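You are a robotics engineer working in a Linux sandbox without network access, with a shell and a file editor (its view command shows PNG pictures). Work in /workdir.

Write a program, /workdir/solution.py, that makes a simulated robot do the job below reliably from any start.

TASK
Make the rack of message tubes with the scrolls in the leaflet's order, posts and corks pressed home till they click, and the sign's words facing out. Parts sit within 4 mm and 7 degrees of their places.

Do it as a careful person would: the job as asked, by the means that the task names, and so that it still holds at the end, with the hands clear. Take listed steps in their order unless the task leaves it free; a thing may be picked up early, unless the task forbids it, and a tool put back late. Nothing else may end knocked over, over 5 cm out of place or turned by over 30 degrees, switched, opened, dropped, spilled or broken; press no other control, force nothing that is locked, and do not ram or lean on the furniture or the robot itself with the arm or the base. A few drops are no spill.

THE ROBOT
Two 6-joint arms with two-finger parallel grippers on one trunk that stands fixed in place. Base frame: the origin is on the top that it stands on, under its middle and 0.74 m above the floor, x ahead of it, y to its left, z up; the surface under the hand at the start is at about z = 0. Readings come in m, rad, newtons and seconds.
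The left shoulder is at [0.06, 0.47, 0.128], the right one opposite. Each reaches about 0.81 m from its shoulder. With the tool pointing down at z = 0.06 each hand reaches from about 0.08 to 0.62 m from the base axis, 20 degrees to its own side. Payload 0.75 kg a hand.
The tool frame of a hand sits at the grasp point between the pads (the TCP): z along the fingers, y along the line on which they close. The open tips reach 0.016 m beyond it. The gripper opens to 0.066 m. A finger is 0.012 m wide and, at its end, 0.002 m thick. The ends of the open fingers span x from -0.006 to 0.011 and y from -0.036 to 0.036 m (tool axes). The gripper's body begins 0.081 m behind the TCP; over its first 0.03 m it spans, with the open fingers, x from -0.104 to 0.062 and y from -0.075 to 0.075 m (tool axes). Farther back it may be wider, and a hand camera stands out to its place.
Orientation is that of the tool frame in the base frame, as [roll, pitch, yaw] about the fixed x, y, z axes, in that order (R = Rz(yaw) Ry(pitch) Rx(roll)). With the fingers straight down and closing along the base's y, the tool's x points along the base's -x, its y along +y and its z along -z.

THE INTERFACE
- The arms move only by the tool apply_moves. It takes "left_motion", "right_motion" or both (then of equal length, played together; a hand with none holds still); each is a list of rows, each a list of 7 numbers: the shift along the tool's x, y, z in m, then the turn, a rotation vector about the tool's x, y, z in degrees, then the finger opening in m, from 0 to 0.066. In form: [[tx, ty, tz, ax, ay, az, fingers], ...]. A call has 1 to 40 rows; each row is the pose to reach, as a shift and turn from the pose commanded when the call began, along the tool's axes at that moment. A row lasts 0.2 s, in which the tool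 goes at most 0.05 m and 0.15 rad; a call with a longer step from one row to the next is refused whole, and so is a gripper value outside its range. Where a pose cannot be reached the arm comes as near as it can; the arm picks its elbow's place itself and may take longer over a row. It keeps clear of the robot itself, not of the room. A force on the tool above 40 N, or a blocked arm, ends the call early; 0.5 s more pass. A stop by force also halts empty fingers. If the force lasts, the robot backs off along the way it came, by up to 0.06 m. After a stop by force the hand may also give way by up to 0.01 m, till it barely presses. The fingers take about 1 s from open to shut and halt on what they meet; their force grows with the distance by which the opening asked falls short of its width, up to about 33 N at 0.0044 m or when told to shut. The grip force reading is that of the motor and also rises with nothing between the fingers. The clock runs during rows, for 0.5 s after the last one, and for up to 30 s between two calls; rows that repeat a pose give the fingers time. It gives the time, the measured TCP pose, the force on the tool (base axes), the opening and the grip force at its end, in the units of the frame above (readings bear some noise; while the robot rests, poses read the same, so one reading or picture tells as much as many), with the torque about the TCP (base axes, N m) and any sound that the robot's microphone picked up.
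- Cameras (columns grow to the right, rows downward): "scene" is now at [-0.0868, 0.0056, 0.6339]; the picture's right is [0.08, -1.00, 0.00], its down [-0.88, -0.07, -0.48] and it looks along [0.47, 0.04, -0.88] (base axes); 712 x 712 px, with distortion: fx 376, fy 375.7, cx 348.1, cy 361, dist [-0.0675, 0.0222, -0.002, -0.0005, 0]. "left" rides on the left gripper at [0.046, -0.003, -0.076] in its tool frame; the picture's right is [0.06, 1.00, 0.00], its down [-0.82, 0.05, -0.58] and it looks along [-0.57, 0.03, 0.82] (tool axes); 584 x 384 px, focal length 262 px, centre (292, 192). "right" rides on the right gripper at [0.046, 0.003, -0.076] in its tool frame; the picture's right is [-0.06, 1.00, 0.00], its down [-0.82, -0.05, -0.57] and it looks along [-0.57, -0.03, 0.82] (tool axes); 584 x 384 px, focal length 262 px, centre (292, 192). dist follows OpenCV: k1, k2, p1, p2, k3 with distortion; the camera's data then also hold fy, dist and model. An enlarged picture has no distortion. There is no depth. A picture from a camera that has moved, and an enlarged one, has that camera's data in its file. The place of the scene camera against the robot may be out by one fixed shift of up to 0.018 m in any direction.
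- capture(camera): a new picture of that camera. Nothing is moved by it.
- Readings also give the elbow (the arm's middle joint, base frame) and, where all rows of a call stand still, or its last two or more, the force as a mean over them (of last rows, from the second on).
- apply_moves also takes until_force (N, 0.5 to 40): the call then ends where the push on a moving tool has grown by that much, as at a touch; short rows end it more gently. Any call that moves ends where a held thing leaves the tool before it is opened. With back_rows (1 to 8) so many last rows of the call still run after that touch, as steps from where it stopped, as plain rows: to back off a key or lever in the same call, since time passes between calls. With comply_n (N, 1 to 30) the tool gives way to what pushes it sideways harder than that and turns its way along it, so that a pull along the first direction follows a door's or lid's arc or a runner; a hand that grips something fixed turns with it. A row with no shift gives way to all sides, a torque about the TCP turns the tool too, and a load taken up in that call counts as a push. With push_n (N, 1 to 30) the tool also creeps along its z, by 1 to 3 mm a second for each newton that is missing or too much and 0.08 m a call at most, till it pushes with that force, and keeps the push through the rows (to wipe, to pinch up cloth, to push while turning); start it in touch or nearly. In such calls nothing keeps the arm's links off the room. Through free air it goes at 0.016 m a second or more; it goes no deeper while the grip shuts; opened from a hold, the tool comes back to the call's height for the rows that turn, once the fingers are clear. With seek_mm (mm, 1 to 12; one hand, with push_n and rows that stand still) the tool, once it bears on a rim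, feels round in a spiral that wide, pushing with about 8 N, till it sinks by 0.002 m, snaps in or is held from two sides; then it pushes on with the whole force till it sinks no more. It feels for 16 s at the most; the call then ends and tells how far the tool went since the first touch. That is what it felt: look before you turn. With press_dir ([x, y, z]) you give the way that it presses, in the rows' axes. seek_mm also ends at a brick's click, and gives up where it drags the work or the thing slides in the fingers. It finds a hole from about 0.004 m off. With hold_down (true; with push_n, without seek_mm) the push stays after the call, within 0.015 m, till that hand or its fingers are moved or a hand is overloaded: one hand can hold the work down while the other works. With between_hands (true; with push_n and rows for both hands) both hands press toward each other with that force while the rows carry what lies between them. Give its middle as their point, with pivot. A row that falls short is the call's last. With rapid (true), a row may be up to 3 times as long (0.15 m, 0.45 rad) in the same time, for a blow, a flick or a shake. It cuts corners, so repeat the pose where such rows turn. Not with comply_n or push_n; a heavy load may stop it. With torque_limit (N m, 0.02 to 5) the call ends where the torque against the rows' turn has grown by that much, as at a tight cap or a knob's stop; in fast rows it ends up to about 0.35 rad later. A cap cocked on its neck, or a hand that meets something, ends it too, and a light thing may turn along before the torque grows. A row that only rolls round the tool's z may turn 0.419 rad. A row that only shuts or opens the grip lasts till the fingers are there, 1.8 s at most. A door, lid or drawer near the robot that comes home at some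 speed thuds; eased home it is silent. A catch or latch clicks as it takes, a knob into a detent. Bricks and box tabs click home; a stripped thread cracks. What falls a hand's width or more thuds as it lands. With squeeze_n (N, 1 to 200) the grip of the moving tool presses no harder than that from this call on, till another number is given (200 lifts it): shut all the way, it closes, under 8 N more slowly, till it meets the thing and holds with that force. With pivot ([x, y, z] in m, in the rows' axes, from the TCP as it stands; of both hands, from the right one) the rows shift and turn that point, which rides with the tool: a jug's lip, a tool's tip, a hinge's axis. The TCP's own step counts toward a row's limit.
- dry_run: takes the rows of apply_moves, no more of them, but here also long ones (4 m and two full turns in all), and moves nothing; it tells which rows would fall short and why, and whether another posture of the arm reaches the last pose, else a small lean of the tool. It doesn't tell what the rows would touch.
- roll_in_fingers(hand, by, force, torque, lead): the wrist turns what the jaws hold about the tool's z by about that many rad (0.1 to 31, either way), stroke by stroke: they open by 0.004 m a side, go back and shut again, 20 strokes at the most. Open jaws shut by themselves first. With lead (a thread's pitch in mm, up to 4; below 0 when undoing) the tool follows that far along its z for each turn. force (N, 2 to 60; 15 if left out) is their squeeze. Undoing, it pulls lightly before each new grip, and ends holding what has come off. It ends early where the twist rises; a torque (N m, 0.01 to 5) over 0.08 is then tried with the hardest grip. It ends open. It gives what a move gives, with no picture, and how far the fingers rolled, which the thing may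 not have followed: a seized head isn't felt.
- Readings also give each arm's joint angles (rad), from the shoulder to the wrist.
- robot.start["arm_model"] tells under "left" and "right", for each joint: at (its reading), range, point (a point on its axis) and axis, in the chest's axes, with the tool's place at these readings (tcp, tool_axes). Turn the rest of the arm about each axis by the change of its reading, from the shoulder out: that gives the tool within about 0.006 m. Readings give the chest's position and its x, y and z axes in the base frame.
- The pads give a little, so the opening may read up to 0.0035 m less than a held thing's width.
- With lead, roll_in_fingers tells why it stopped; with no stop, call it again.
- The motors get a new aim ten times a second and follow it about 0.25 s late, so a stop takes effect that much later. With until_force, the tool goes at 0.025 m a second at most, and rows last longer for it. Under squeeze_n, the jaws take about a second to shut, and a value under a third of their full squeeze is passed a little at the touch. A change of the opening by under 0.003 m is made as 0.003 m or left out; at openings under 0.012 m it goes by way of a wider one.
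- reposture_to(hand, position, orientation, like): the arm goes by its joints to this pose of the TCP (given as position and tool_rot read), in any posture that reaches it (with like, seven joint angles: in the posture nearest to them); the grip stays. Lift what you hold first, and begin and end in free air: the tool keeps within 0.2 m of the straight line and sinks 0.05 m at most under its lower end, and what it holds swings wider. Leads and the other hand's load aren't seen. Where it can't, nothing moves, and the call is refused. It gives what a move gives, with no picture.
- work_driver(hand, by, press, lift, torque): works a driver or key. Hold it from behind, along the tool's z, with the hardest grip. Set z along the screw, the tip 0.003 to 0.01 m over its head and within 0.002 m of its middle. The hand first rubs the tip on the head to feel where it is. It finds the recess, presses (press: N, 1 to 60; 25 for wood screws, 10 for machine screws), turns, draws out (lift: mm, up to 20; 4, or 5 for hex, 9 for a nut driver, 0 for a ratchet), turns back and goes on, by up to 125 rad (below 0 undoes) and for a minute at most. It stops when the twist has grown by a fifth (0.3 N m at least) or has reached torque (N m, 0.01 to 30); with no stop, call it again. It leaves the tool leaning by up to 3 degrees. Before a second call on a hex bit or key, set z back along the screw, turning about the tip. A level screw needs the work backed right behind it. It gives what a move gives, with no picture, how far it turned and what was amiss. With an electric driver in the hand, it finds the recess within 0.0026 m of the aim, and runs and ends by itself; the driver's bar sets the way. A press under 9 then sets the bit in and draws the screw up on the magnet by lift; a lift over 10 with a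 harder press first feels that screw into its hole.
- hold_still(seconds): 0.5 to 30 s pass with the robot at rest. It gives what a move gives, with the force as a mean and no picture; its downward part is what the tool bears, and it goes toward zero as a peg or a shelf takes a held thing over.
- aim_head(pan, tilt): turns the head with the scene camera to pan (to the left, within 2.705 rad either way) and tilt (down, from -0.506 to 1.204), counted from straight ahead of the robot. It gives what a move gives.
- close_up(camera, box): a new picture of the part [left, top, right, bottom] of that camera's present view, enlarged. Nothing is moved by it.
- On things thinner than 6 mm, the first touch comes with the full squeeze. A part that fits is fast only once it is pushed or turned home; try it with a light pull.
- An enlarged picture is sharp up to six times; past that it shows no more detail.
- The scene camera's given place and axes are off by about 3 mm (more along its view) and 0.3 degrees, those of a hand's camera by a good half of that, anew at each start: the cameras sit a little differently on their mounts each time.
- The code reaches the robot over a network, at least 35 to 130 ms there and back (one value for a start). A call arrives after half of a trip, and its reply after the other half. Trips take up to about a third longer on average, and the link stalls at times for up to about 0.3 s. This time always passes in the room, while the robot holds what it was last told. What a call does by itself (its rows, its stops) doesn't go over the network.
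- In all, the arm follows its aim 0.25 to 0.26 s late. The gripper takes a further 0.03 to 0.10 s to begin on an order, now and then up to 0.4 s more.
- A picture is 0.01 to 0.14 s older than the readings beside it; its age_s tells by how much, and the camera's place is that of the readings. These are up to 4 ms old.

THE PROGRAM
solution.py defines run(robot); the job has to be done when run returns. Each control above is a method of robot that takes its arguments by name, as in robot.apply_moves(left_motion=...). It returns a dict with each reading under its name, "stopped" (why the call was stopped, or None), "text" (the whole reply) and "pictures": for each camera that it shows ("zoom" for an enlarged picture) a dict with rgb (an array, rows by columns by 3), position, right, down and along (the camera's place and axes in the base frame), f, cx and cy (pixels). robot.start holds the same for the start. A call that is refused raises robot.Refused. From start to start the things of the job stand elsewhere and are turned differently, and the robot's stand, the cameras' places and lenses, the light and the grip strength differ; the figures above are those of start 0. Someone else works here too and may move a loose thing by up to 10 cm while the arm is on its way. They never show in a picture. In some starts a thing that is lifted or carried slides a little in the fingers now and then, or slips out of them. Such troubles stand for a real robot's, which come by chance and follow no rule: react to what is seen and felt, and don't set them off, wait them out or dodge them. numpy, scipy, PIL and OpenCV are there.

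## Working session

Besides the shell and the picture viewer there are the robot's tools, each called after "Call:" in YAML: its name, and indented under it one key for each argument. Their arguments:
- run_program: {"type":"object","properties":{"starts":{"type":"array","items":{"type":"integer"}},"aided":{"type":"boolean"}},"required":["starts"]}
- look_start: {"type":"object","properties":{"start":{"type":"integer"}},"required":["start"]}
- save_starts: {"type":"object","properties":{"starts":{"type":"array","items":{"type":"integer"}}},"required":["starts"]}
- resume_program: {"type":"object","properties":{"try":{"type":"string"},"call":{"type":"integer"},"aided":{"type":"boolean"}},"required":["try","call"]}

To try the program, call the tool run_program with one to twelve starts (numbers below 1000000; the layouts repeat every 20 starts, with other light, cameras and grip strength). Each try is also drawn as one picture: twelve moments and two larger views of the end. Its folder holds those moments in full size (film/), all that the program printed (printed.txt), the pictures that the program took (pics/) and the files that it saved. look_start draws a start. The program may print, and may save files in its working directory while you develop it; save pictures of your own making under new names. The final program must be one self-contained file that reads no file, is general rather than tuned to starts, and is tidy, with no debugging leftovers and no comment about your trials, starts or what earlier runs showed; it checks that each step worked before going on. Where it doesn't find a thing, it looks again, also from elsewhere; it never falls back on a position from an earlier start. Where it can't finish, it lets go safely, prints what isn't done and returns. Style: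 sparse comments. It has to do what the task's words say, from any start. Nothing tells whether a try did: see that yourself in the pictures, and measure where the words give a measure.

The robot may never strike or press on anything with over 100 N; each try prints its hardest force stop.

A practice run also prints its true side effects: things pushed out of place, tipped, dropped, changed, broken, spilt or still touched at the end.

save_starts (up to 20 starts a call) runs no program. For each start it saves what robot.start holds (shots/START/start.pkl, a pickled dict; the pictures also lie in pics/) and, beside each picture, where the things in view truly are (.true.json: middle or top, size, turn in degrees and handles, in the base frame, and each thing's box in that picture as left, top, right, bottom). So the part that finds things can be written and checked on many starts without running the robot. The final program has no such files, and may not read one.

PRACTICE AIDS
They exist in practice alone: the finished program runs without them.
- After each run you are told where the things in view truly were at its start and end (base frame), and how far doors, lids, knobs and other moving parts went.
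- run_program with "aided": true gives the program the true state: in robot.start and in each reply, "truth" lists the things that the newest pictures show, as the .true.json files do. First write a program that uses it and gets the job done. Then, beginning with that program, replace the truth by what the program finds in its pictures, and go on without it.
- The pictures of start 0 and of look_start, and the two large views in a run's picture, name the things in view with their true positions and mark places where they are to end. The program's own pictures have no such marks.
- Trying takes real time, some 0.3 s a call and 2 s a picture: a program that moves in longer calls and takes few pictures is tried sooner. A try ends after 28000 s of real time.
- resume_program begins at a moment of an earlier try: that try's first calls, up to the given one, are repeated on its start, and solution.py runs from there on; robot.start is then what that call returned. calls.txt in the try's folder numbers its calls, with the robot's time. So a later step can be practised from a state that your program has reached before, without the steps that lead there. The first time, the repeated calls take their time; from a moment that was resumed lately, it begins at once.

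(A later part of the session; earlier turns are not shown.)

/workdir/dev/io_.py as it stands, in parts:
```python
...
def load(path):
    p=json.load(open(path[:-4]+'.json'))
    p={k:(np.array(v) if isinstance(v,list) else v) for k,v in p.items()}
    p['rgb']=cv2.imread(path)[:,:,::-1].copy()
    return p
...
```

```bash
cd /workdir; for s in 3 4; do sed -n '/STEP 19/,$p' runs/019_start$s/notes.txt | cut -c1-130 | sed 's/ snap//'; done; sed -n '/STEP 17/,/STEP 18/p' runs/019_start3/notes.txt | cut -c1-130 | sed 's/ snap//' | head -24;  grep -B2 -A3 'not where' runs/019_start[34]/notes.txt | cut -c12-330; python3 - <<'E'
import pickle
for s,a,b in ((3,75,135),(4,395,445)):
  L=pickle.load(open('/workdir/runs/019_start%d/log.pkl'%s,'rb')); last=None
  for i,l in enumerate(L):
    if l[2].get('truth') and (a<i<b or i<8):
        x=sorted((t['centre'],t['tilt']) for t in l[2]['truth'] if ('post' if s==3 else 'cork') in t['name'])
        if x!=last and l[0]=='close_up': print(s,i,x); last=x
E
```

```text
[571] STEP 19 sign 0
[571] PLAN sign cost 32.4 right from [ -95.  -239.8   24.9] up 1.0 pitch -12 goal cpu 0.0
[574]   fit sign r7 [-0.1  0.1 -0.2  0.1 -0.4 -3.6] 0.941 
[577]   sink 1 [-1.4 -0.5  0.  -1.5  1.6  0.4] push 3.7
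[578]   grip 0 4
[583]   fit sign r4 [ 0.9 -1.8  0.3 -2.7 -0.9  1.7] 0.71 
[583]   fit sign r12 [ -0.1  -0.3   1.1 -18.2  -1.1  -2.1] 0.752 
[583]   fit base r5 [-0.1  0.   0.2  0.5 -1.7  1.7] 0.506 
[584]   peck [ 0.5 -0.8  0.9 -1.4 -1.7  0.5] push 1.1
[586]   sink 2 [ 0.9 -0.8 -0.2 -1.4 -1.7  0.5] push 1.9
[587]   sink 0 [-0. -0.  6. -0. -0. -0.] push 3.0
[589]   grip 12.5 12
[559] STEP 19 sign 0
[559] PLAN sign cost 32.2 right from [ -95.2 -239.7   24.9] up 1.0 pitch -12 goal cpu 0.0
[562]   fit sign r7 [ 0.4 -0.7 -0.1  0.1 -1.  -7.9] 0.922 
[565]   sink 1 [-0.9  0.4 -0.3 -0.4  3.2  6.2] push -0.8
[566]   grip 0 3.8
[571]   fit sign r4 [ 0.4 -0.9  0.  -5.8  3.1  7.6] 0.742 
[571]   fit sign r12 [-0.  -0.   0.2 -3.3  1.9  0. ] 0.742 
[571]   fit base r5 [ 0.3  0.   0.  -0.3  0.4 -1.3] 0.473 
[572]   peck [ 0.4  0.6  2.2  4.7 -3.7 -4.8] push 1.9
[573]   sink 1 [ 0.5  0.6  2.3  4.6 -3.7 -3.7] push 3.8
[574]   peck [ 0.9  0.9  1.1  2.6 -3.8 -5.6] push -0.2
[577]   sink 3 [ 0.8  0.7  0.2  4.7 -5.6 -2. ] push 3.5
[579]   sink 1 [0.2 0.2 5.9 1.9 5.  1.1] push 3.7
[581]   grip 12.5 12.2
[486] STEP 17 cork -0.04
[486] PLAN cork cost 0.947 right from [   1.6 -409.3   10.7] up 1.0 pitch 12 goal cpu 0.2
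[490]   fit cork r7 [ 0.2 -1.   0.3 -0.8 -0.6 -0. ] 0.823 
[493]   sink 1 [-0.7  0.1  0.3 -2.6  1.9  5. ] push 2.2
[494]   grip 0 24
[499]   fit cork r4 [-1.5 -0.8 -0.6  9.  -4.5  0. ] 0.665 
[499]   fit cork r12 [ -0.1   0.1   0.   25.5 -12.5   0.1] 0.72 
[499]   fit base r5 [ 0.1  0.   0.1 -0.2 -2.2  1.1] 0.674 
[499]   fit tube r4 [-0.6 -0.4  0.6 -0.3 -9.   0. ] 0.547 
[500]   peck [-1.6  1.2  1.5  1.2 -0.8  5.3] push 0.8 
[501]   sink 1 [-1.2  3.   4.5  9.3 -4.6  5.2] push 4.5 
[502]   peck [-1.3  1.   1.7  3.8  0.1  5.3] push -10.0 
[504]   sink 2 [-0.4  0.7  4.4  7.5 -3.8  1.2] push 4.9 
[505]   peck [-0.9  0.8  2.1  3.8  0.1  3.7] push -4.5 
[507]   sink 2 [ 0.7 -0.2  4.3  9.3 -4.6  0.2] push 5.0 
[508]   peck [ 0.3  1.3  1.3  0.9 -6.1  2.2] push -0.4 
[509]   sink 1 [ 1.3  0.9  3.9  6.4 -8.6  3.1] push 3.6 
[510]   peck [-0.4  1.5  1.3  6.2 -6.5  3.2] push -10.6 
[512]   sink 2 [-1.1 -0.5  4.3  8.4 -6.4 -0.3] push 5.8 
[513]   peck [-0.6  1.1  1.3  4.8 -2.5  5.8] push 1.5 
[514]   sink 1 [ 0.9 -0.5  4.   7.5 -3.7  2.2] push 4.5 
[519]   fit cork r4 [-0.4 -0.2  0.5 -9.1  9.8  0. ] 0.679 
[519]   fit cork r12 [ -0.1  -0.1   0.1 -15.1  16.2   0. ] 0.742 
[519]   fit base r5 [ 0.1  0.3  0.2 -0.7  0.2  1.2] 0.702 
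art3/notes.txt-[78] PLAN post cost 8.18 left from [-127.4  303.6   18.8] up -0.0 pitch 90 (array([-37.5, 221.7,  19. ]), 0) cpu 1.3
art3/notes.txt-[81]   fit post r7 [ -3.1  -4.2   1.8 -53.1 -45.6  -1.7] 0.158 
art3/notes.txt:[81] SETBACK the post is not where it was
art3/notes.txt-[81] RECOVER
art3/notes.txt-[119] SURVEY t[222 288  11]:1.03 t[126 398  53]:1.02 t[ 82 104  54]:0.99 t[-40 292  54]:0.97 t[126  98  53]:0.75 p[-102  258   19]:1.29 c[ 16 177  21]:1.32 c[130   8  20]:1.29 c[ 27 275  20]:1.26 c[   2 -409   11]:1.25 c[-19 361  20]:1.23
art3/notes.txt-[119] PLAN post cost 5.94 left from [-102.1  257.9   19.1] up -0.0 pitch 60 (array([-190.,   70.,    0.]), 1) cpu 1.1

art4/notes.txt-[397] PLAN cork cost 1.29 right from [ 146.6 -360.7   20.3] up 1.0 pitch 12 goal cpu 0.2
art4/notes.txt-[401]   fit cork r7 [-4.1 -4.6 -0.  -0.2 -0.  -0. ] 0.185 
art4/notes.txt:[401] SETBACK the cork is not where it was
art4/notes.txt-[401] RECOVER
art4/notes.txt-[439] SURVEY c[ 109 -283   20]:1.27 c[111  19  20]:1.25 c[ 69 415  12]:1.16
art4/notes.txt-[439] PLAN cork cost 1.8 right from [ 108.7 -282.8   20.4] up 1.0 pitch 12 goal cpu 0.2
3 5 [([0.214, 0.102, 0.019], 90), ([0.237, 0.319, 0.019], 90)]
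3 86 [([0.263, 0.273, 0.019], 90), ([0.387, 0.126, 0.051], 0)]
3 132 [([0.175, 0.083, 0.048], 1), ([0.387, 0.126, 0.051], 0)]
4 5 [([0.434, 0.43, 0.013], 90), ([0.479, 0.271, 0.021], 0)]
4 406 [([0.387, 0.056, 0.107], 0), ([0.434, 0.43, 0.013], 90)]
```

```bash
cd /workdir && wc -l src/*.py && cat src/b_things.py src/e_arm.py
```

```text
  115 src/a_geometry.py
  157 src/b_things.py
  206 src/c_view.py
  327 src/d_find.py
  232 src/e_arm.py
  167 src/f_plan.py
  173 src/g_site.py
  153 src/h_hands.py
  237 src/i_job.py
 1767 total
# ---------------------------------------------------------------- the things of the job

MAT_HALF, MAT_TOP = np.array([0.16, 0.40]), 0.010
GRID_PITCH = 0.010
ROW_X, POCKETS, STUDS = 0.008, np.arange(2, -3, -1) * 0.040, (0.110, -0.110)
SLOT_X = -0.026
BASE_HEIGHT, POCKET_DEPTH, SLOT_DEPTH = 0.016, 0.006, 0.006
POST_BODY = 0.040

# A solid is (radius or box half sizes, bottom, top); a hole is (x, y, radius) in the top face.
SOLIDS = {
    'post': [(0.009, 0, POST_BODY), (0.004, POST_BODY, 0.050)],
    'tube': [(0.012, 0, 0.085)],
    'cork': [(0.008, 0, 0.009), (0.0125, 0.009, 0.0205)],
    'scroll': [(0.0065, 0, 0.066)],
    'plate': [((0.022, 0.125), 0, 0.006)],
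    'sign': [((0.0025, 0.040), 0, 0.030)],
    'base': [((0.036, 0.125), 0, BASE_HEIGHT)],
    'tube block': [((0.022, 0.125), 0, 0.016)],
    'scroll block': [((0.018, 0.115), 0, 0.022)],
    'leaflet': [((0.001, 0.2125), 0, 0.302)],
}
HOLES = {
    'tube': [(0, 0, 0.0096)],
    'plate': [(0, y, 0.0133) for y in POCKETS] + [(0, y, 0.0042) for y in STUDS],
    'base': [(ROW_X, y, 0.0132) for y in POCKETS],
    'tube block': [(0, k * 0.050, 0.0135) for k in range(-2, 3)],
    'scroll block': [(0, k * 0.047, 0.0075) for k in range(-2, 3)],
}
ROUND = ('post', 'tube', 'cork', 'scroll')


class Thing:
    """A thing with its origin at its bottom; it moves along with its bearer, a hand or another thing."""
    home = False

    def __init__(self, kind, pose, hue=None):
        self.kind, self.hue = kind, hue
        self.bearer, self.seat, self.riders = None, pose, []
        self.solids = SOLIDS[kind]
        self.length = self.solids[-1][2]
        self.radius = max(np.ravel(s[0])[0] for s in self.solids)

    @property
    def pose(self):
        return self.bearer.pose @ self.seat if self.bearer else self.seat

    @pose.setter
    def pose(self, T):
        self.seat = inv(self.bearer.pose) @ T if self.bearer else T

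    def rest_on(self, bearer, pose):
        self.bearer = bearer
        self.pose = pose

    def at(self, x=0.0, y=0.0, z=0.0):
        return self.pose[:3] @ [x, y, z, 1]

    @property
    def middle(self):
        return self.at(z=self.length / 2)

    @property
    def standing(self):
        return self.pose[2, 2] > 0.9

    def hides(self, eye, points, grow=-0.0003):
        """Which of the points the thing hides from the eye."""
        back = inv(self.pose)
        P = carry(back, points)
        d = carry(back, eye[None]) - P
        d = np.where(abs(d) < 1e-9, 1e-9, d)
        hidden = np.zeros(len(P), bool)
        for size, bottom, top in self.solids:
            spans = [((bottom - grow - P[:, 2]) / d[:, 2], (top + grow - P[:, 2]) / d[:, 2])]
            if self.kind in ROUND:
                a = (d[:, :2] ** 2).sum(1)
                b = (d[:, :2] * P[:, :2]).sum(1) / a
                s = np.sqrt(np.maximum(b * b - ((P[:, :2] ** 2).sum(1) - (size + grow) ** 2) / a, 0))
                spans.append((-b - s, -b + s))
            else:
                spans += [((-h - grow - P[:, k]) / d[:, k], (h + grow - P[:, k]) / d[:, k])
                          for k, h in enumerate(size)]
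            spans = np.sort(spans, 1)
            hidden |= np.maximum(spans[:, 0].max(0), 0) < np.minimum(spans[:, 1].min(0), 1)
        return hidden

    def contour(self, eye, step=0.002):
        """The edges that show from the eye, in the thing's own frame."""
        e = carry(inv(self.pose), eye[None])[0]
        edges = [circle(*hole, self.length, step) for hole in HOLES.get(self.kind, [])]
        for size, bottom, top in self.solids:
            if self.kind in ROUND:
                spread = np.arccos(min(1, size / (norm(e[:2]) + 1e-9)))
                sides = [size * np.array([np.cos(a), np.sin(a)])
                         for a in np.arctan2(e[1], e[0]) + np.array([-spread, spread])]
                edges += [circle(0, 0, size, z, step) for z in (bottom, top)]
            else:
                sides = lattice([-1, 1], [-1, 1]) * size
                edges += [rectangle(0, 0, *size, z, 2 * step) for z in (bottom, top)]
            edges += [segment((*p, bottom), (*p, top), step) for p in sides]
        if self.kind == 'base':
            edges.append(rectangle(SLOT_X, 0, 0.0026, 0.0403, self.length, 2 * step))
        edges = np.vstack(edges + [placed(t.seat, t.contour(eye, 2 * step)) for t in self.riders])
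        if self.kind == 'tube':
            return edges
        return edges[~self.hides(eye, carry(self.pose, edges[:, :3]), -0.0001)]

    def corners(self):
        """Points whose hull is the thing, in its own frame."""
        rims = [circle(0, 0, size, z, 0.006) if self.kind in ROUND else rectangle(0, 0, *size, z, 0.008)
                for size, *ends in self.solids for z in ends]
        return np.vstack(rims)[:, :3]

    def footprints(self):
        """Rows of x, y, yaw, half length, half width, corner radius, top."""
        if self.kind in ROUND and abs(self.pose[2, 2]) > 0.9:
            return [(*self.at(z=(bottom + top) / 2)[:2], 0, 0, 0, r, max(self.at(z=bottom)[2], self.at(z=top)[2]))
                    for r, bottom, top in self.solids]
        if self.kind == 'leaflet':
            yaw, half = np.arctan2(-self.pose[0, 1], self.pose[1, 1]), self.solids[0][0][1]
            return [(*(self.at(z=z)[:2] + [0.1, 0]), yaw, 0.1, half, 0, self.at(z=z + 0.03)[2])
                    for z in np.arange(0, self.length, 0.03)]
        P = carry(self.pose, self.corners())
        (x, y), (w, h), angle = cv2.minAreaRect(P[:, :2].astype('f4') * 1000)
        return [(x / 1000, y / 1000, angle * DEG, w / 2000, h / 2000, 0, P[:, 2].max())]


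def hidden_by(things, eye, points, grow=-0.0003):
    hidden = np.zeros(len(points), bool)
    for thing in things:
        hidden |= thing.hides(eye, points, grow)
    return hidden


def distances(footprints, points):
    """Distance of each point from the nearest of the upright columns."""
    nearest = np.full(points.shape[:-1], 1.0)
    lo, hi = points.reshape(-1, 3).min(0), points.reshape(-1, 3).max(0)
    for x, y, yaw, half_x, half_y, r, top in footprints:
        reach = np.hypot(half_x, half_y) + r + 0.04
        if top + 0.04 < lo[2] or (lo[:2] - reach > (x, y)).any() or (hi[:2] + reach < (x, y)).any():
            continue
        dx, dy = points[..., 0] - x, points[..., 1] - y
        c, s = np.cos(yaw), np.sin(yaw)
        u, v = abs(c * dx + s * dy) - half_x, abs(c * dy - s * dx) - half_y
        side = np.hypot(np.maximum(u, 0), np.maximum(v, 0)) + np.minimum(np.maximum(u, v), 0) - r
        above = points[..., 2] - top
        d = np.hypot(np.maximum(side, 0), np.maximum(above, 0)) + np.minimum(np.maximum(side, above), 0)
        nearest = np.minimum(nearest, d)
    return nearest


def floor_at(xy):
    return np.where((abs(xy[..., :2]) < MAT_HALF).all(-1), MAT_TOP, 0.0)


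# ---------------------------------------------------------------- the arms

UPPER_ARM, FOREARM, HAND, CRANK = 0.30594, 0.300, 0.1998, 0.1974
JOINT_LOW = np.array([-2.9, -1.7, 0.55, -1.35, 0.25, -2.9])
JOINT_HIGH = np.array([2.9, 1.15, 2.95, 1.35, 2.1, 2.9])
JOINT_STIFFNESS = np.array([43, 265, 227, 10, 37, 10.4])
# By how much a joint trails its aim: from friction, and for each metre of the hand's lever.
JOINT_FRICTION = np.array([3.7, 9.5, 6.1, 2.5, 4.9, 5.6]) * 1e-3
JOINT_SAG = np.array([0, 47, 22, 140, 48, 0]) * 1e-3
SHOULDER = np.eye(6)[1]
RUN_UP = np.array([7, 0, 0, 12, 0, 12]) * 1e-3
FINGER_TIP, WIDE_OPEN = 0.016, 0.066
GRIPPER_BODY = np.vstack([
    lattice(np.linspace(-0.032, 0.032, 5), np.linspace(-0.075, 0.075, 11), [-0.078]),
    lattice([-0.032, 0.032], np.linspace(-0.075, 0.075, 7), [-0.105]),
    lattice([0.046, 0.062], [-0.015, 0, 0.015], [-0.078, -0.100]),
    lattice(np.linspace(-0.104, -0.050, 4), [-0.024, 0, 0.024], [-0.088]),
    lattice([-0.115], [-0.024, 0, 0.024], [-0.110, -0.135]),
    lattice([-0.04, 0, 0.04], [-0.04, 0, 0.04], [-0.14, -0.18, -0.22])])
# Spread of the errors in the joint readings, the shoulder's place, and the camera's place and turn.
CALIBRATION_PRIOR = weights([0.015] * 3, [0.05] * 3, [0.008] * 3, [0.002] * 3, [0.005] * 3)
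VIEW_NOISE = inv(weights([0.0002] * 3, [0.0007] * 3))


def forward(q):
    waist = turn(2, q[..., 0])
    R = waist @ turn(1, q[..., 1] + q[..., 2])
    wrist = (waist @ turn(1, q[..., 1] + CRANK))[..., 2] * UPPER_ARM + R[..., 2] * FOREARM
    R = R @ turn(2, q[..., 3]) @ turn(1, q[..., 4]) @ turn(2, q[..., 5])
    return frame(wrist + R[..., 2] * HAND, R)


def inverse(T):
    w = T[..., :3, 3] - T[..., :3, 2] * HAND
    waist, out = np.arctan2(w[..., 1], w[..., 0]), norm(w[..., :2], axis=-1)
    bend = np.arccos(np.clip(((w ** 2).sum(-1) - UPPER_ARM ** 2 - FOREARM ** 2) / (2 * UPPER_ARM * FOREARM), -1, 1))
    upper = np.arctan2(out, w[..., 2]) - np.arctan2(FOREARM * np.sin(bend), UPPER_ARM + FOREARM * np.cos(bend))
    R = np.swapaxes(turn(2, waist) @ turn(1, upper + bend), -1, -2) @ T[..., :3, :3]
    return np.stack([waist, upper - CRANK, bend + CRANK, np.arctan2(R[..., 1, 2], R[..., 0, 2]),
                     np.arccos(np.clip(R[..., 2, 2], -1, 1)), np.arctan2(R[..., 2, 1], -R[..., 2, 0])], -1)


def jacobian(q, about):
    return offset(forward(q + np.eye(6) * 1e-5) @ frame(about), forward(q) @ frame(about)).T / 1e-5


def lead(q, ways):
    """How far the aim runs ahead of joints that move the given ways (-1 to 1)."""
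    sag = -JOINT_SAG * jacobian(q, [0, 0, -0.12])[2]
    return ways * (JOINT_FRICTION + 0.4 * abs(sag)) - sag


def pointing(azimuth, tilt=0.0, roll=0.0):
    return turn(2, azimuth) @ turn(1, np.pi - tilt) @ turn(2, roll)


def finger_points(opening, side):
    points = []
    for back in (0, 0.004, 0.009, 0.015, 0.022, 0.030, 0.040, 0.052, 0.066, 0.078):
        k = min(back / 0.066, 1)
        xs = np.linspace(-0.004 - 0.025 * k, 0.010 + 0.018 * k, 3 + int(3 * k))
        points.append(lattice(xs, side * (opening / 2 + np.array([0, 0.002 + 0.024 * k])), [FINGER_TIP - back]))
    return np.vstack(points)


def gripper_points(opening):
    """Points on the gripper's skin, and the room that each should keep."""
    points = np.vstack([finger_points(opening, -1), finger_points(opening, 1), GRIPPER_BODY])
    return points, np.clip((FINGER_TIP - points[:, 2]) * 0.06, 0, 0.012)


class Arm:
    def __init__(self, robot, side):
        self.robot, self.side, self.sign = robot, side, 1 if side == 'left' else -1
        self.stand = frame([0.06, 0.47 * self.sign, 0.128])
        self.origin = np.eye(4)
        self.errors, self.covariance, self.views = np.zeros(15), inv(CALIBRATION_PRIOR), []
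        self.opening, self.held, self.heard = WIDE_OPEN, None, ''
        self.read(robot.start)
        self.aim = self.joints
        self.mount = inv(self.stand @ forward(self.joints)) @ stated_pose(robot.start['pictures'][side])
        self.rest = inverse(frame([0.19, -0.02 * self.sign, 0.172], pointing(0)))

    def read(self, reply):
        self.heard += str(reply.get('heard') or '')
        R = Rotation.from_euler('xyz', reply[self.side + '_tool_rot']).as_matrix()
        self.joints = inverse(inv(self.stand) @ frame(reply[self.side + '_position'], R))
        self.width = reply[self.side + '_gripper_width']

    def tool(self, q, errors=None):
        errors = self.errors if errors is None else errors
        return frame(errors[6:9]) @ self.origin @ self.stand @ forward(q + errors[:6])

    def camera(self, q, errors):
        return self.tool(q, errors) @ frame(errors[9:12]) @ self.mount @ frame(R=rot(errors[12:]))

    def joints_for(self, T):
        return inverse(inv(frame(self.errors[6:9]) @ self.origin @ self.stand) @ T) - self.errors[:6]

    @property
    def pose(self):
        return self.tool(self.joints)

    @property
    def shoulder(self):
        return (self.origin @ self.stand)[:3, 3]

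    @property
    def lost(self):
        """Whether the fingers have shut on nothing where they held a thing."""
        return self.held is not None and self.width < 1.1 * self.held.radius

    def reset(self):
        """Goes to the resting pose, after which the commanded pose is known."""
        T = self.stand @ forward(self.rest)
        self.read(self.robot.reposture_to(hand=self.side, position=T[:3, 3].tolist(),
                                          orientation=Rotation.from_matrix(T[:3, :3]).as_euler('xyz').tolist()))
        self.aim = self.rest

    def play(self, aims, **options):
        """One row for each set of joints."""
        for first in range(0, len(aims), 40):
            chunk = np.array(aims[first:first + 40])
            steps = offset(inv(forward(self.aim)) @ forward(chunk), np.eye(4))
            rows = np.c_[steps[:, :3], steps[:, 3:] / DEG, np.full(len(chunk), self.opening)]
            reply = self.robot.apply_moves(**{self.side + '_motion': rows.tolist()}, **options)
            self.read(reply)
            self.aim = self.joints if reply['stopped'] else chunk[-1]
            if reply['stopped']:
                raise Setback(reply['stopped'])

    def sweep(self, vias, step=0.035):
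        """Moves the aim through the sets of joints, in rows no longer than the step."""
        aims, last = [], self.aim
        for q in vias:
            poses = forward(np.linspace(last, q, 9))
            travel = offset(poses[1:], poses[:-1])
            n = 8 * max(norm(travel[:, :3], axis=1).max() / step, norm(travel[:, 3:], axis=1).max() / 0.13)
            aims += list(np.linspace(last, q, int(n) + 2)[1:])
            last = q
        self.play(aims)

    def follow(self, path, step):
        """Takes the joints along the path, with the aim leading each by its slack."""
        aims, ways = [], np.zeros(6)
        for a, b in zip(path, path[1:]):
            before, ways = ways, np.clip(ways + (b - a) / 0.004, -1, 1)
            aims += [a + lead(a, ways)] * (not aims or bool(abs(ways - before).max() > 0.7)) + [b + lead(b, ways)]
        self.sweep(aims, step)

    def line(self, goal, step=0.012):
        change = offset(goal, self.pose)
        n = int(max(norm(change[:3]) / step, norm(change[3:]) / 0.08)) + 1
        path = self.joints_for(nudged(self.pose, np.outer(np.arange(n + 1) / n, change)))
        if abs(np.diff(path, axis=0)).max() > 0.5:
            raise Setback('the %s arm has no straight way there' % self.side)
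        self.follow(path, 2 * step)

    def peck(self, goal, run_up=1.0):
        """Rises and comes down on the goal. Joints stick in small steps, so the idle ones take a run-up."""
        top, half, near, end = self.joints_for(lifted(goal, np.array([0.011, 0.007, 0.0035, 0])))
        start = top - np.where(end < top, -1, 1) * RUN_UP * run_up
        up = self.joints_for(lifted(self.pose, max(0.001, goal[2, 3] + 0.010 - self.pose[2, 3])))
        self.follow([self.joints, up, start, half, half, near, end], 0.03)

    def error(self, goal, about):
        return offset(goal @ frame(about), self.pose @ frame(about))

    def motion(self, about):
        """How a point of the tool shifts and turns with each joint."""
        return np.kron(np.eye(2), self.origin[:3, :3]) @ jacobian(self.joints + self.errors[:6], about)

    @property
    def push(self):
        """The downward force that the shoulder has beyond its friction."""
        beyond = (self.aim - self.joints - lead(self.joints, 1))[1]
        return beyond * JOINT_STIFFNESS[1] / norm(forward(self.joints)[:2, 3])

    def sink(self, goal, about, force=4.0):
        """Lowers the tool by the shoulder; gives how far above the goal it was held up."""
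        for _ in range(25):
            left = -self.error(goal, about)[2]
            if left < 0.0006 or self.push > force:
                break
            slack = max(0, (self.joints + lead(self.joints, 0.8) - self.aim)[1])
            self.play([self.aim + SHOULDER * (slack - min(0.8 * left + 0.0002, 0.004) / self.motion(about)[2, 1])])
        return left

    def bear(self, force, about, track):
        """Has a point of the tool push down with that force, on the upright through the track pose."""
        q = self.joints_for(lifted(track, -self.error(track, about)[2]))
        self.sweep([q + lead(q, SHOULDER) - force * self.motion(about)[2] / JOINT_STIFFNESS], 0.008)

    def grip(self, opening, **options):
        self.opening = opening
        self.play([self.aim], **options)

    def mask(self, view, body=False):
        parts = [finger_points(self.width + 0.002, side) for side in (-1, 1)] + [GRIPPER_BODY] * body
        clear = np.ones_like(view.free)
        for points in parts:
            view.blot(clear, carry(self.pose, points))
        view.free = view.free * cv2.erode(clear, np.ones((7, 7)))

    def look(self, things):
        """A picture by the hand's camera; where it shows the mat well, it also refines the calibration."""
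        picture = self.robot.capture(camera=self.side)['pictures'][self.side]
        q = self.joints = inverse(inv(self.stand) @ stated_pose(picture) @ inv(self.mount))
        view = View(picture, self.camera(q, self.errors))
        self.mask(view)
        J = np.stack([offset(self.camera(q, self.errors + e * 1e-5), view.pose) for e in np.eye(15)], 1) / 1e-5
        spread = J @ self.covariance @ J.T + 9 * VIEW_NOISE
        unsure = np.trace(spread[3:, 3:]) > 0.012 ** 2
        info = view.locate(spread, things, (8, 4, 3) if unsure else (), search=unsure)
        view.located = info is not None
        if view.located:
            self.views.append((q, view.pose, np.linalg.cholesky(inv(inv(info + np.eye(6)) + VIEW_NOISE))))
            self.calibrate()
        view.pose = self.camera(q, self.errors)
        return view

    def calibrate(self):
        q, seen, root = (np.array(a) for a in zip(*self.views))

        def misfit(errors):
            return np.einsum('ni,nij->nj', offset(self.camera(q, errors), seen), root).ravel()

        for scale in (300.0, 20.0, 4.0):
            self.errors, info = solve(misfit, CALIBRATION_PRIOR / scale ** 2, scale, self.errors, 2)
        self.covariance = inv(info * scale ** 2 + CALIBRATION_PRIOR)
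```

```bash
cd /workdir && cat src/f_plan.py src/g_site.py
```

```text
# ---------------------------------------------------------------- planning

# The height on a thing that is gripped, and the tool's z at which that point lies.
GRIP_POINT = {'post': (0.029, 0.008), 'tube': (0.074, 0.007), 'cork': (0.0165, 0.0115), 'scroll': (0.059, 0.009),
              'plate': (0.003, 0.0125), 'sign': (0.027, 0.0135)}
OPENING = {'post': 0.028, 'tube': 0.034, 'cork': 0.035, 'scroll': 0.024, 'plate': 0.056, 'sign': 0.0125}
PAD_X = 0.003
PITCHES = np.array([-180, -150, -135, -120, -90, -55, -45, -35, -25, -12, 0, 12, 22, 32, 42, 52, 60, 90, 120, 135, 150]) * DEG
TRANSFER_COST = 2.5


def holds_for(kind):
    """Poses of a thing in the tool frame; at pitch 0 the fingers point at its top."""
    height, depth = GRIP_POINT[kind]
    if kind in ROUND:
        shallow = max(depth, FINGER_TIP - 0.35 * SOLIDS[kind][0][0] - 0.001)
        grips = [(shallow if abs(p) > 0.5 else depth, turn(1, np.pi + p)) for p in PITCHES]
    else:
        grips = [(depth, turn(1, np.pi + p) @ turn(2, s * np.pi / 2)) for p in PITCHES[7:14] for s in (1, -1)]
    return np.array([frame([PAD_X, 0, z], R) @ frame([0, 0, -height]) for z, R in grips])


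def pokes_for(kind):
    """Poses of a thing in the tool frame that have the lowest corner of the shut fingers on its top."""
    turns = holds_for(kind)[:, :3, :3]
    turns = turns[turns[:, 2, 2] < -0.8]
    tips = lattice([PAD_X], [0], [FINGER_TIP]) - np.outer(np.sign(turns[:, 0, 2].round(3)), [0.005, 0, 0])
    return frame(tips, turns) @ frame([0, 0, -SOLIDS[kind][-1][2]])


def spins(kind, pose):
    """The poses that look the same as this one."""
    if kind not in ROUND:
        return pose @ frame(R=turn(2, np.array([0, np.pi] if kind == 'plate' else [0])))
    if abs(pose[2, 2]) > 0.9:
        return pose @ frame(R=turn(2, np.arange(36) * 10 * DEG))
    level = unit(np.cross(UP, pose[:3, 2]))
    flat = frame(pose[:3, 3], np.c_[np.cross(level, pose[:3, 2]), level, pose[:3, 2]])
    return flat @ frame(R=turn(2, np.add.outer([0, 180], [0, -12, 12, -25, 25]).ravel() * DEG))


def reachable(q):
    return ((q > JOINT_LOW) & (q < JOINT_HIGH)).all(-1)


def end_on(holds):
    """The cost of holds in which the hand's camera looks along the thing, and so can't tell where its foot is."""
    return 4 * np.exp(-(norm(np.cross(holds[:, :3, 2], [-0.48, 0, 0.88]), axis=1) / 0.3) ** 2)


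class Space:
    """What the grippers must keep off, and the height that clears the parts."""

    def __init__(self, things, fixed):
        self.footprints = fixed + [row for t in things for row in t.footprints()]
        self.clear = 0.022 + max([0.06] + [row[-1] for t in things if t.kind != 'leaflet' for row in t.footprints()])

    def hover(self, tools, lowest=1.0):
        """Raises the tool poses till the fingers and the lowest point of their load clear the parts."""
        return lifted(tools, np.maximum(self.clear - np.minimum(lowest, tools[..., 2, 3] - 0.018), 0.02))

    def rate(self, arms, thing, pose, holds, care=1.0):
        """For each arm and hold, the cost of coming straight down to the thing at that pose, and the best tool pose."""
        tools = spins(thing.kind, pose) @ inv(holds)[:, None]
        hovers = self.hover(tools, carry(pose, thing.corners())[:, 2].min())
        cost = []
        for arm in arms:
            q, above = arm.joints_for(tools), arm.joints_for(hovers)
            ok = reachable(q) & reachable(above) & (abs(q - above).max(-1) < 1.2) & (tools[..., 2, 2] < -0.45)
            strain = 0.6 * q[..., 3] ** 2 + 0.04 * q[..., 5] ** 2 + np.exp((JOINT_LOW[2] - above[..., 2]) / 0.12)
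            cost.append(np.where(ok, strain + 2 * care * (1 + tools[..., 2, 2]), np.inf))
        cost = np.array(cost)
        ok = np.isfinite(cost).any(0)
        if ok.any():
            points, margin = gripper_points(OPENING[thing.kind])
            P = carry(tools[ok], points)
            room = (distances(self.footprints, P) - margin).min(1)
            ground = (distances([(0, 0, 0, *MAT_HALF, 0, MAT_TOP), (0, 0, 0, 9, 9, 0, 0)], P) - margin).min(1)
            cost[:, ok] += np.exp(np.minimum(1.2 - room / 0.003 + 2 * (room < 0.001), 9)) + np.exp(np.minimum(-ground / 0.001, 9))
            cost[:, ok] += np.where((room > -0.002) & (ground > -0.0015), 0, np.inf)
        return cost.min(-1), tools[np.arange(len(holds)), cost.argmin(-1)]

    def spots(self, count):
        """Free places well apart, in the scene camera's sight."""
        xy = lattice(np.arange(-0.22, 0.03, 0.01), np.arange(-0.37, 0.375, 0.01))
        low, high = (distances(self.footprints, np.c_[xy, np.full(len(xy), z)]) for z in (0.0, 0.05))
        worth = np.minimum(low, 0.05) + np.minimum(high, 0.06) - 0.03 * abs(xy[:, 1]) - 0.02 * (floor_at(xy) == 0)
        free = (low > 0.024) & (abs((abs(xy) - MAT_HALF).max(1)) > 0.028)
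        found = []
        while free.any() and len(found) < count:
            i = np.argmax(np.where(free, worth, -1))
            found.append((np.r_[xy[i], floor_at(xy[i])], min(low[i], abs((abs(xy[i]) - MAT_HALF).max()))))
            free &= norm(xy - xy[i], axis=1) > 0.075
        return found

    def resting_poses(self, thing, upright):
        """Poses in which the thing may be put down for a while: on its foot, or else in the other ways."""
        spots = self.spots(12)
        if upright:
            return [frame(p) for p, _ in spots] if thing.kind != 'scroll' else []
        roomy = [p for p, room in spots if room > thing.length / 2 + 0.012][:4]
        lying = [frame(p + thing.radius * UP, turn(2, a * DEG) @ turn(1, np.pi / 2)) @ frame([0, 0, -thing.length / 2])
                 for p in roomy for a in range(0, 360, 60)]
        if thing.kind == 'cork':
            return [frame(p + thing.length * UP, turn(0, np.pi)) for p in roomy] + lying
        return lying

    def route(self, arm, goal):
        """Joint vias from the arm's aim to the goal that keep the gripper and its load off the things."""
        points, margin = gripper_points(max(arm.opening, 0.03))
        if arm.held:
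            load = carry(arm.held.seat, arm.held.corners())
            points, margin = np.vstack([points, load]), np.r_[margin, np.zeros(len(load))]
        best = None
        for up, inward in ((0, 0), (0.02, 0), (0.04, 0.03), (0.06, 0.07), (0.08, 0.12), (0.10, 0.2)):
            between = np.linspace(arm.aim, goal, 5)[1:-1]
            T = arm.tool(between)
            vias = arm.joints_for(frame(up * UP + inward * unit((arm.shoulder - T[:, :3, 3]) * [1, 1, 0])) @ T)
            vias = [between[1]] if not up else list(vias[reachable(vias) & (abs(vias - between).max(1) < 1.2)])
            path = np.vstack([np.linspace(a, b, 8) for a, b in zip([arm.aim] + vias, vias + [goal])])[2:-2]
            room = (distances(self.footprints, carry(lifted(arm.tool(path), -0.008), points)) - margin).min()
            if best is None or room > best[0] + 0.002:
                best = room, vias + [goal]
            if room > 0.008:
                break
        return best[1]


def plan(site, things, goal, care=1.0, regrip=False):
    """The first move on the cheapest way of one of the things to the goal, or with no goal onto its foot at a free spot.

    Gives the cost, the thing, the arm, the hold and the pose to take it to.
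    """
    first, arms = things[0], site.arms
    holds = holds_for(first.kind)
    if first.bearer in arms:
        holds = np.vstack([holds, first.seat[None]])
        picks = np.full((1, len(arms), len(holds)), np.inf)
        picks[0, arms.index(first.bearer), -1] = 0
    else:
        picks = np.array([site.space(t).rate(arms, t, t.pose, holds)[0] for t in things])
    space = site.space(*things[:len(things) == 1])
    later = site.space(first.bearer in arms and first, ahead=True)
    ends = [goal] if goal is not None else later.resting_poses(first, True)
    poses, costs = [], []
    for stage in range(3 if first.kind in ROUND and np.isfinite(picks).any() else 1):
        more = ends if stage == 0 else later.resting_poses(first, stage == 1)
        poses += more
        costs += [space.rate(arms, first, pose, holds, care if stage == 0 else 1.0)[0] for pose in more]
        table = np.array(costs).reshape(-1, len(arms), len(holds))
        if goal is not None and first.kind in ROUND:
            table[0] += end_on(holds)
            table[0, :, -1] += 20 * regrip
        to_go = np.where(np.arange(len(poses)) < len(ends), 0, np.inf)
        for _ in range(4):
            onward = table + to_go[:, None, None]
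            via = TRANSFER_COST + (table + onward.min(0, initial=np.inf)).min((1, 2))
            to_go = np.minimum(to_go, via)
        total = picks + onward.min(0, initial=np.inf)
        if total.min() < picks.min() + (stage + 1) * (TRANSFER_COST + 1.5 * stage):
            break
    if not np.isfinite(total).any():
        return np.inf, None, None, None, None
    t, a, h = np.unravel_index(total.argmin(), total.shape)
    return total.min(), things[t], arms[a], holds[h], poses[onward[:, a, h].argmin()]


# ---------------------------------------------------------------- the workplace

MAT_AREA = (-MAT_HALF, MAT_HALF)
WORK_AREA = (np.array([-0.27, -0.52]), np.array([0.28, 0.54]))
# Upright columns (x, y, radius, top) that hold the trunk and the arms' feet.
ROBOT_COLUMNS = [(0.03, 0, 0.03, 0.7), (0.03, 0, 0.055, 0.03), (0.06, 0.47, 0.125, 0.03), (0.06, -0.47, 0.125, 0.03),
                 (0.06, 0.47, 0.08, 0.2), (0.06, -0.47, 0.08, 0.2)]
TUBE_SEAT = BASE_HEIGHT - POCKET_DEPTH
SEAT_HEIGHT = {'post': BASE_HEIGHT, 'plate': BASE_HEIGHT + POST_BODY, 'tube': TUBE_SEAT, 'scroll': TUBE_SEAT + 0.003,
               'cork': TUBE_SEAT + 0.076, 'sign': BASE_HEIGHT - SLOT_DEPTH}
# Where on the leaflet its fifth picture shows the scrolls' upper ends.
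PRINTED_SCROLLS = np.linspace([0, 0.183, 0.150], [0, 0.128, 0.143], 5)
# Places of the left hand over the mat (x, y, azimuth, tilt) from which its camera surveys it.
TOUR = [(-0.10, 0.22, 0, 0), (0.06, 0.25, 0, 0.1), (-0.03, 0.08, -1.5, 0.45), (0.0, 0.28, 1.4, 0), (-0.02, 0.2, 2.0, -0.2)]


class Site:
    """What is known of the table, and the looking that keeps it so."""

    def __init__(self, robot):
        self.robot, self.things, self.stands = robot, [], []
        self.arms = [Arm(robot, side) for side in ('left', 'right')]
        for arm in self.arms:
            arm.reset()
        robot.aim_head(pan=0.0, tilt=0.9)
        self.raw = robot.capture(camera='scene')['pictures']['scene']
        self.find_mat()
        for kind in ('base', 'plate', 'tube block', 'scroll block', 'sign'):
            self.things += find([self.scene], kind, 1, MAT_AREA, self.things)
        self.base = self.one('base')
        sign = Thing('sign', self.one('sign').pose).footprints()[0]
        self.stands = [(*self.one('plate').footprints()[0][:-1], MAT_TOP + PLATE_STAND),
                       (*sign[:2], 0, 0.012, 0.027, 0, MAT_TOP + 0.010)]

    def all(self, kind):
        return [t for t in self.things if t.kind == kind]

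    def one(self, kind):
        if not self.all(kind):
            raise Trouble('the %s is not to be seen' % kind)
        return self.all(kind)[0]

    def loose(self, kind, hue=None):
        return [t for t in self.all(kind) if t.bearer is not self.base and hue in (None, t.hue)]

    def mounted(self, kind, y):
        return next((t for t in self.all(kind) if t.bearer is self.base and abs(t.seat[1, 3] - y) < 0.015), None)

    def place(self, kind, y=0.0):
        """Where such a part ends."""
        return self.base.pose @ frame([SLOT_X if kind == 'sign' else ROW_X, y, SEAT_HEIGHT[kind]])

    def space(self, *without, ahead=False):
        """The room as it is without some things, or as it will be with the rack built."""
        fixed = [(*(self.origin @ [x, y, 0, 1])[:2], 0, 0, 0, r, top) for x, y, r, top in ROBOT_COLUMNS]
        things = [t for t in self.things if t not in without]
        if ahead:
            things += [Thing('plate', self.place('plate'))] + [Thing('cork', self.place('cork', y)) for y in POCKETS]
        return Space(things, fixed + self.stands)

    def zoom(self, points, eye, least=0.0):
        """An enlarged picture of the scene camera that takes in the points."""
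        d = carry(inv(eye), points)
        uv = d[:, :2] / d[:, 2:]
        middle, half = (uv.min(0) + uv.max(0)) / 2, max(np.ptp(uv, axis=0).max() / 2, least)
        k1, k2 = self.raw.get('dist', [0, 0])[:2]
        r2 = middle @ middle
        centre = middle * (1 + k1 * r2 + k2 * r2 ** 2) * self.raw['f'] + [self.raw['cx'], self.raw['cy']]
        size = self.raw['rgb'].shape[0]
        half = np.clip(half * self.raw['f'], size / 12, size / 2 - 1)
        centre = np.clip(centre, half, size - half)
        box = np.r_[centre - half, centre + half].round().astype(int).tolist()
        return self.robot.close_up(camera='scene', box=box)['pictures']['zoom']

    def watch(self, *things):
        """A close view of the things by the scene camera."""
        points = np.vstack([carry(t.pose, t.corners()) for t in things])
        view = View(self.zoom(points.mean(0) + 1.12 * (points - points.mean(0)), self.eye), self.eye)
        for arm in self.arms:
            arm.mask(view, body=True)
        return view

    def panorama(self):
        (x0, y0), (x1, y1) = WORK_AREA
        strips = [lattice([x0, x1], [y], [0, 0.04]) for y in np.linspace(y0, y1, 7)[1::2]]
        pictures = [self.zoom(np.vstack([s, s + [0, 0.06, 0], s - [0, 0.06, 0]]), self.eye) for s in strips]
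        self.scene = View(stitch(pictures, np.median([p['f'] for p in pictures])), self.eye)
        return self.scene

    def find_mat(self):
        stated = stated_pose(self.raw)
        picture = self.zoom(lattice([0.12, 0.72], [-0.45, 0.45], [0, 0.1]), stated)
        view = View(picture, stated)
        cells = lattice(np.arange(0, 0.8, 0.003), np.arange(-0.7, 0.7, 0.003), [MAT_TOP])
        teal = view.sample(view.teal * (view.green > 0.12), view.project(cells)).reshape(len(np.unique(cells[:, 0])), -1) > 0.5
        count, labels, stats, _ = cv2.connectedComponentsWithStats(cv2.morphologyEx(teal.astype('u1'), cv2.MORPH_OPEN, np.ones((3, 3))))
        if count < 2:
            raise Trouble('the mat is not to be seen')
        centre, _, angle = cv2.minAreaRect(cells[labels.ravel() == 1 + stats[1:, 4].argmax(), :2].astype('f4'))
        view.pose = inv(frame([*centre, 0], turn(2, ((angle + 45) % 90 - 45) * DEG))) @ stated
        view.locate(inv(weights([0.02] * 3, [0.02] * 3)), [], (16, 8, 4, 2))
        self.eye = view.pose
        if self.panorama().locate(inv(weights([0.01] * 3, [0.01] * 3)), [], (10, 4)) is None:
            raise Trouble("the mat's grid can't be made out")
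        self.eye = view.pose = self.scene.pose
        origin = self.eye @ inv(stated)
        yaw = turn(2, np.arctan2(origin[1, 0], origin[0, 0]))
        self.origin = frame((self.eye[:3, 3] - yaw @ stated[:3, 3]) * [1, 1, 0], yaw)
        for arm in self.arms:
            arm.origin = self.origin
        leaflet = find_leaflet(view)
        if leaflet is None:
            raise Trouble('the leaflet is not to be seen')
        self.things.append(leaflet)

    def travel(self, arm, joints):
        for other in self.arms:
            if other is not arm:
                self.park(other)
        arm.sweep(self.space(arm.held).route(arm, joints))

    def park(self, arm):
        if arm.aim is not arm.rest:
            arm.sweep(self.space(arm.held).route(arm, arm.rest))
            arm.aim = arm.rest

    def tour(self, arm, stops=TOUR):
        views = []
        for x, y, azimuth, tilt in stops:
            joints = arm.joints_for(frame([x, y * arm.sign, 0.21], pointing(azimuth * arm.sign, tilt)))
            if reachable(joints):
                self.travel(arm, joints)
                arm.play([arm.aim])
                views.append(arm.look(self.things))
        return [view for view in views if view.located]

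    def find_scrolls(self):
        block = self.one('scroll block')
        for x, y, _ in HOLES['scroll block']:
            scroll = Thing('scroll', block.pose @ frame([x, y, HOLE_FLOOR]))
            upper = carry(scroll.pose, lattice([0], [-0.002, 0, 0.002], np.linspace(0.042, 0.058, 8)))
            scroll.hue = tuple(np.median(self.scene.sample(tones(self.scene), self.scene.project(upper)), 0))
            scroll.rest_on(block, scroll.pose)
            self.things.append(scroll)
        self.hues = self.in_order(np.array([t.hue for t in self.all('scroll')]))

    def in_order(self, hues):
        """Sorts the scrolls' colours as the leaflet prints them, from left to right."""
        sheet = self.one('leaflet').pose
        view = View(self.zoom(carry(sheet, PRINTED_SCROLLS), self.eye), self.eye)
        shifts = lattice([0], *[np.arange(-0.005, 0.0051, 0.001)] * 2)
        spots = shifts[:, None, None] + PRINTED_SCROLLS[:, None] + lattice([0], [-0.001, 0, 0.001], [-0.002, 0, 0.002])
        printed = view.sample(np.dstack([view.warmth, view.green]), view.project(carry(sheet, spots))).mean(2)
        printed -= printed.mean(1, keepdims=True)
        printed, real = printed[(printed ** 2).sum((1, 2)).argmax()], hues - hues.mean(0)
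        unlike = norm(printed[:, None] / printed.std() - real / real.std(), axis=2)
        order = linear_sum_assignment(unlike)[1]
        if (unlike.argmin(1) != order).sum() > 1:
            raise Trouble("the scrolls' order can't be read")
        return [tuple(hues[k]) for k in order]

    def survey(self):
        """Finds the loose parts anew."""
        views = [self.scene] + [view for arm in self.arms for view in self.tour(arm)]
        self.things = [t for t in self.things if t.bearer or t.kind not in ROUND]
        for kind, count in (('tube', 5), ('post', 2), ('cork', 5)):
            if count > len(self.all(kind)):
                self.things += find(views, kind, count - len(self.all(kind)), WORK_AREA, self.things)
        for hue in self.hues:
            if not any(t.hue == hue for t in self.all('scroll')):
                self.things += find(views, 'scroll', 1, WORK_AREA, self.things, hue)
```

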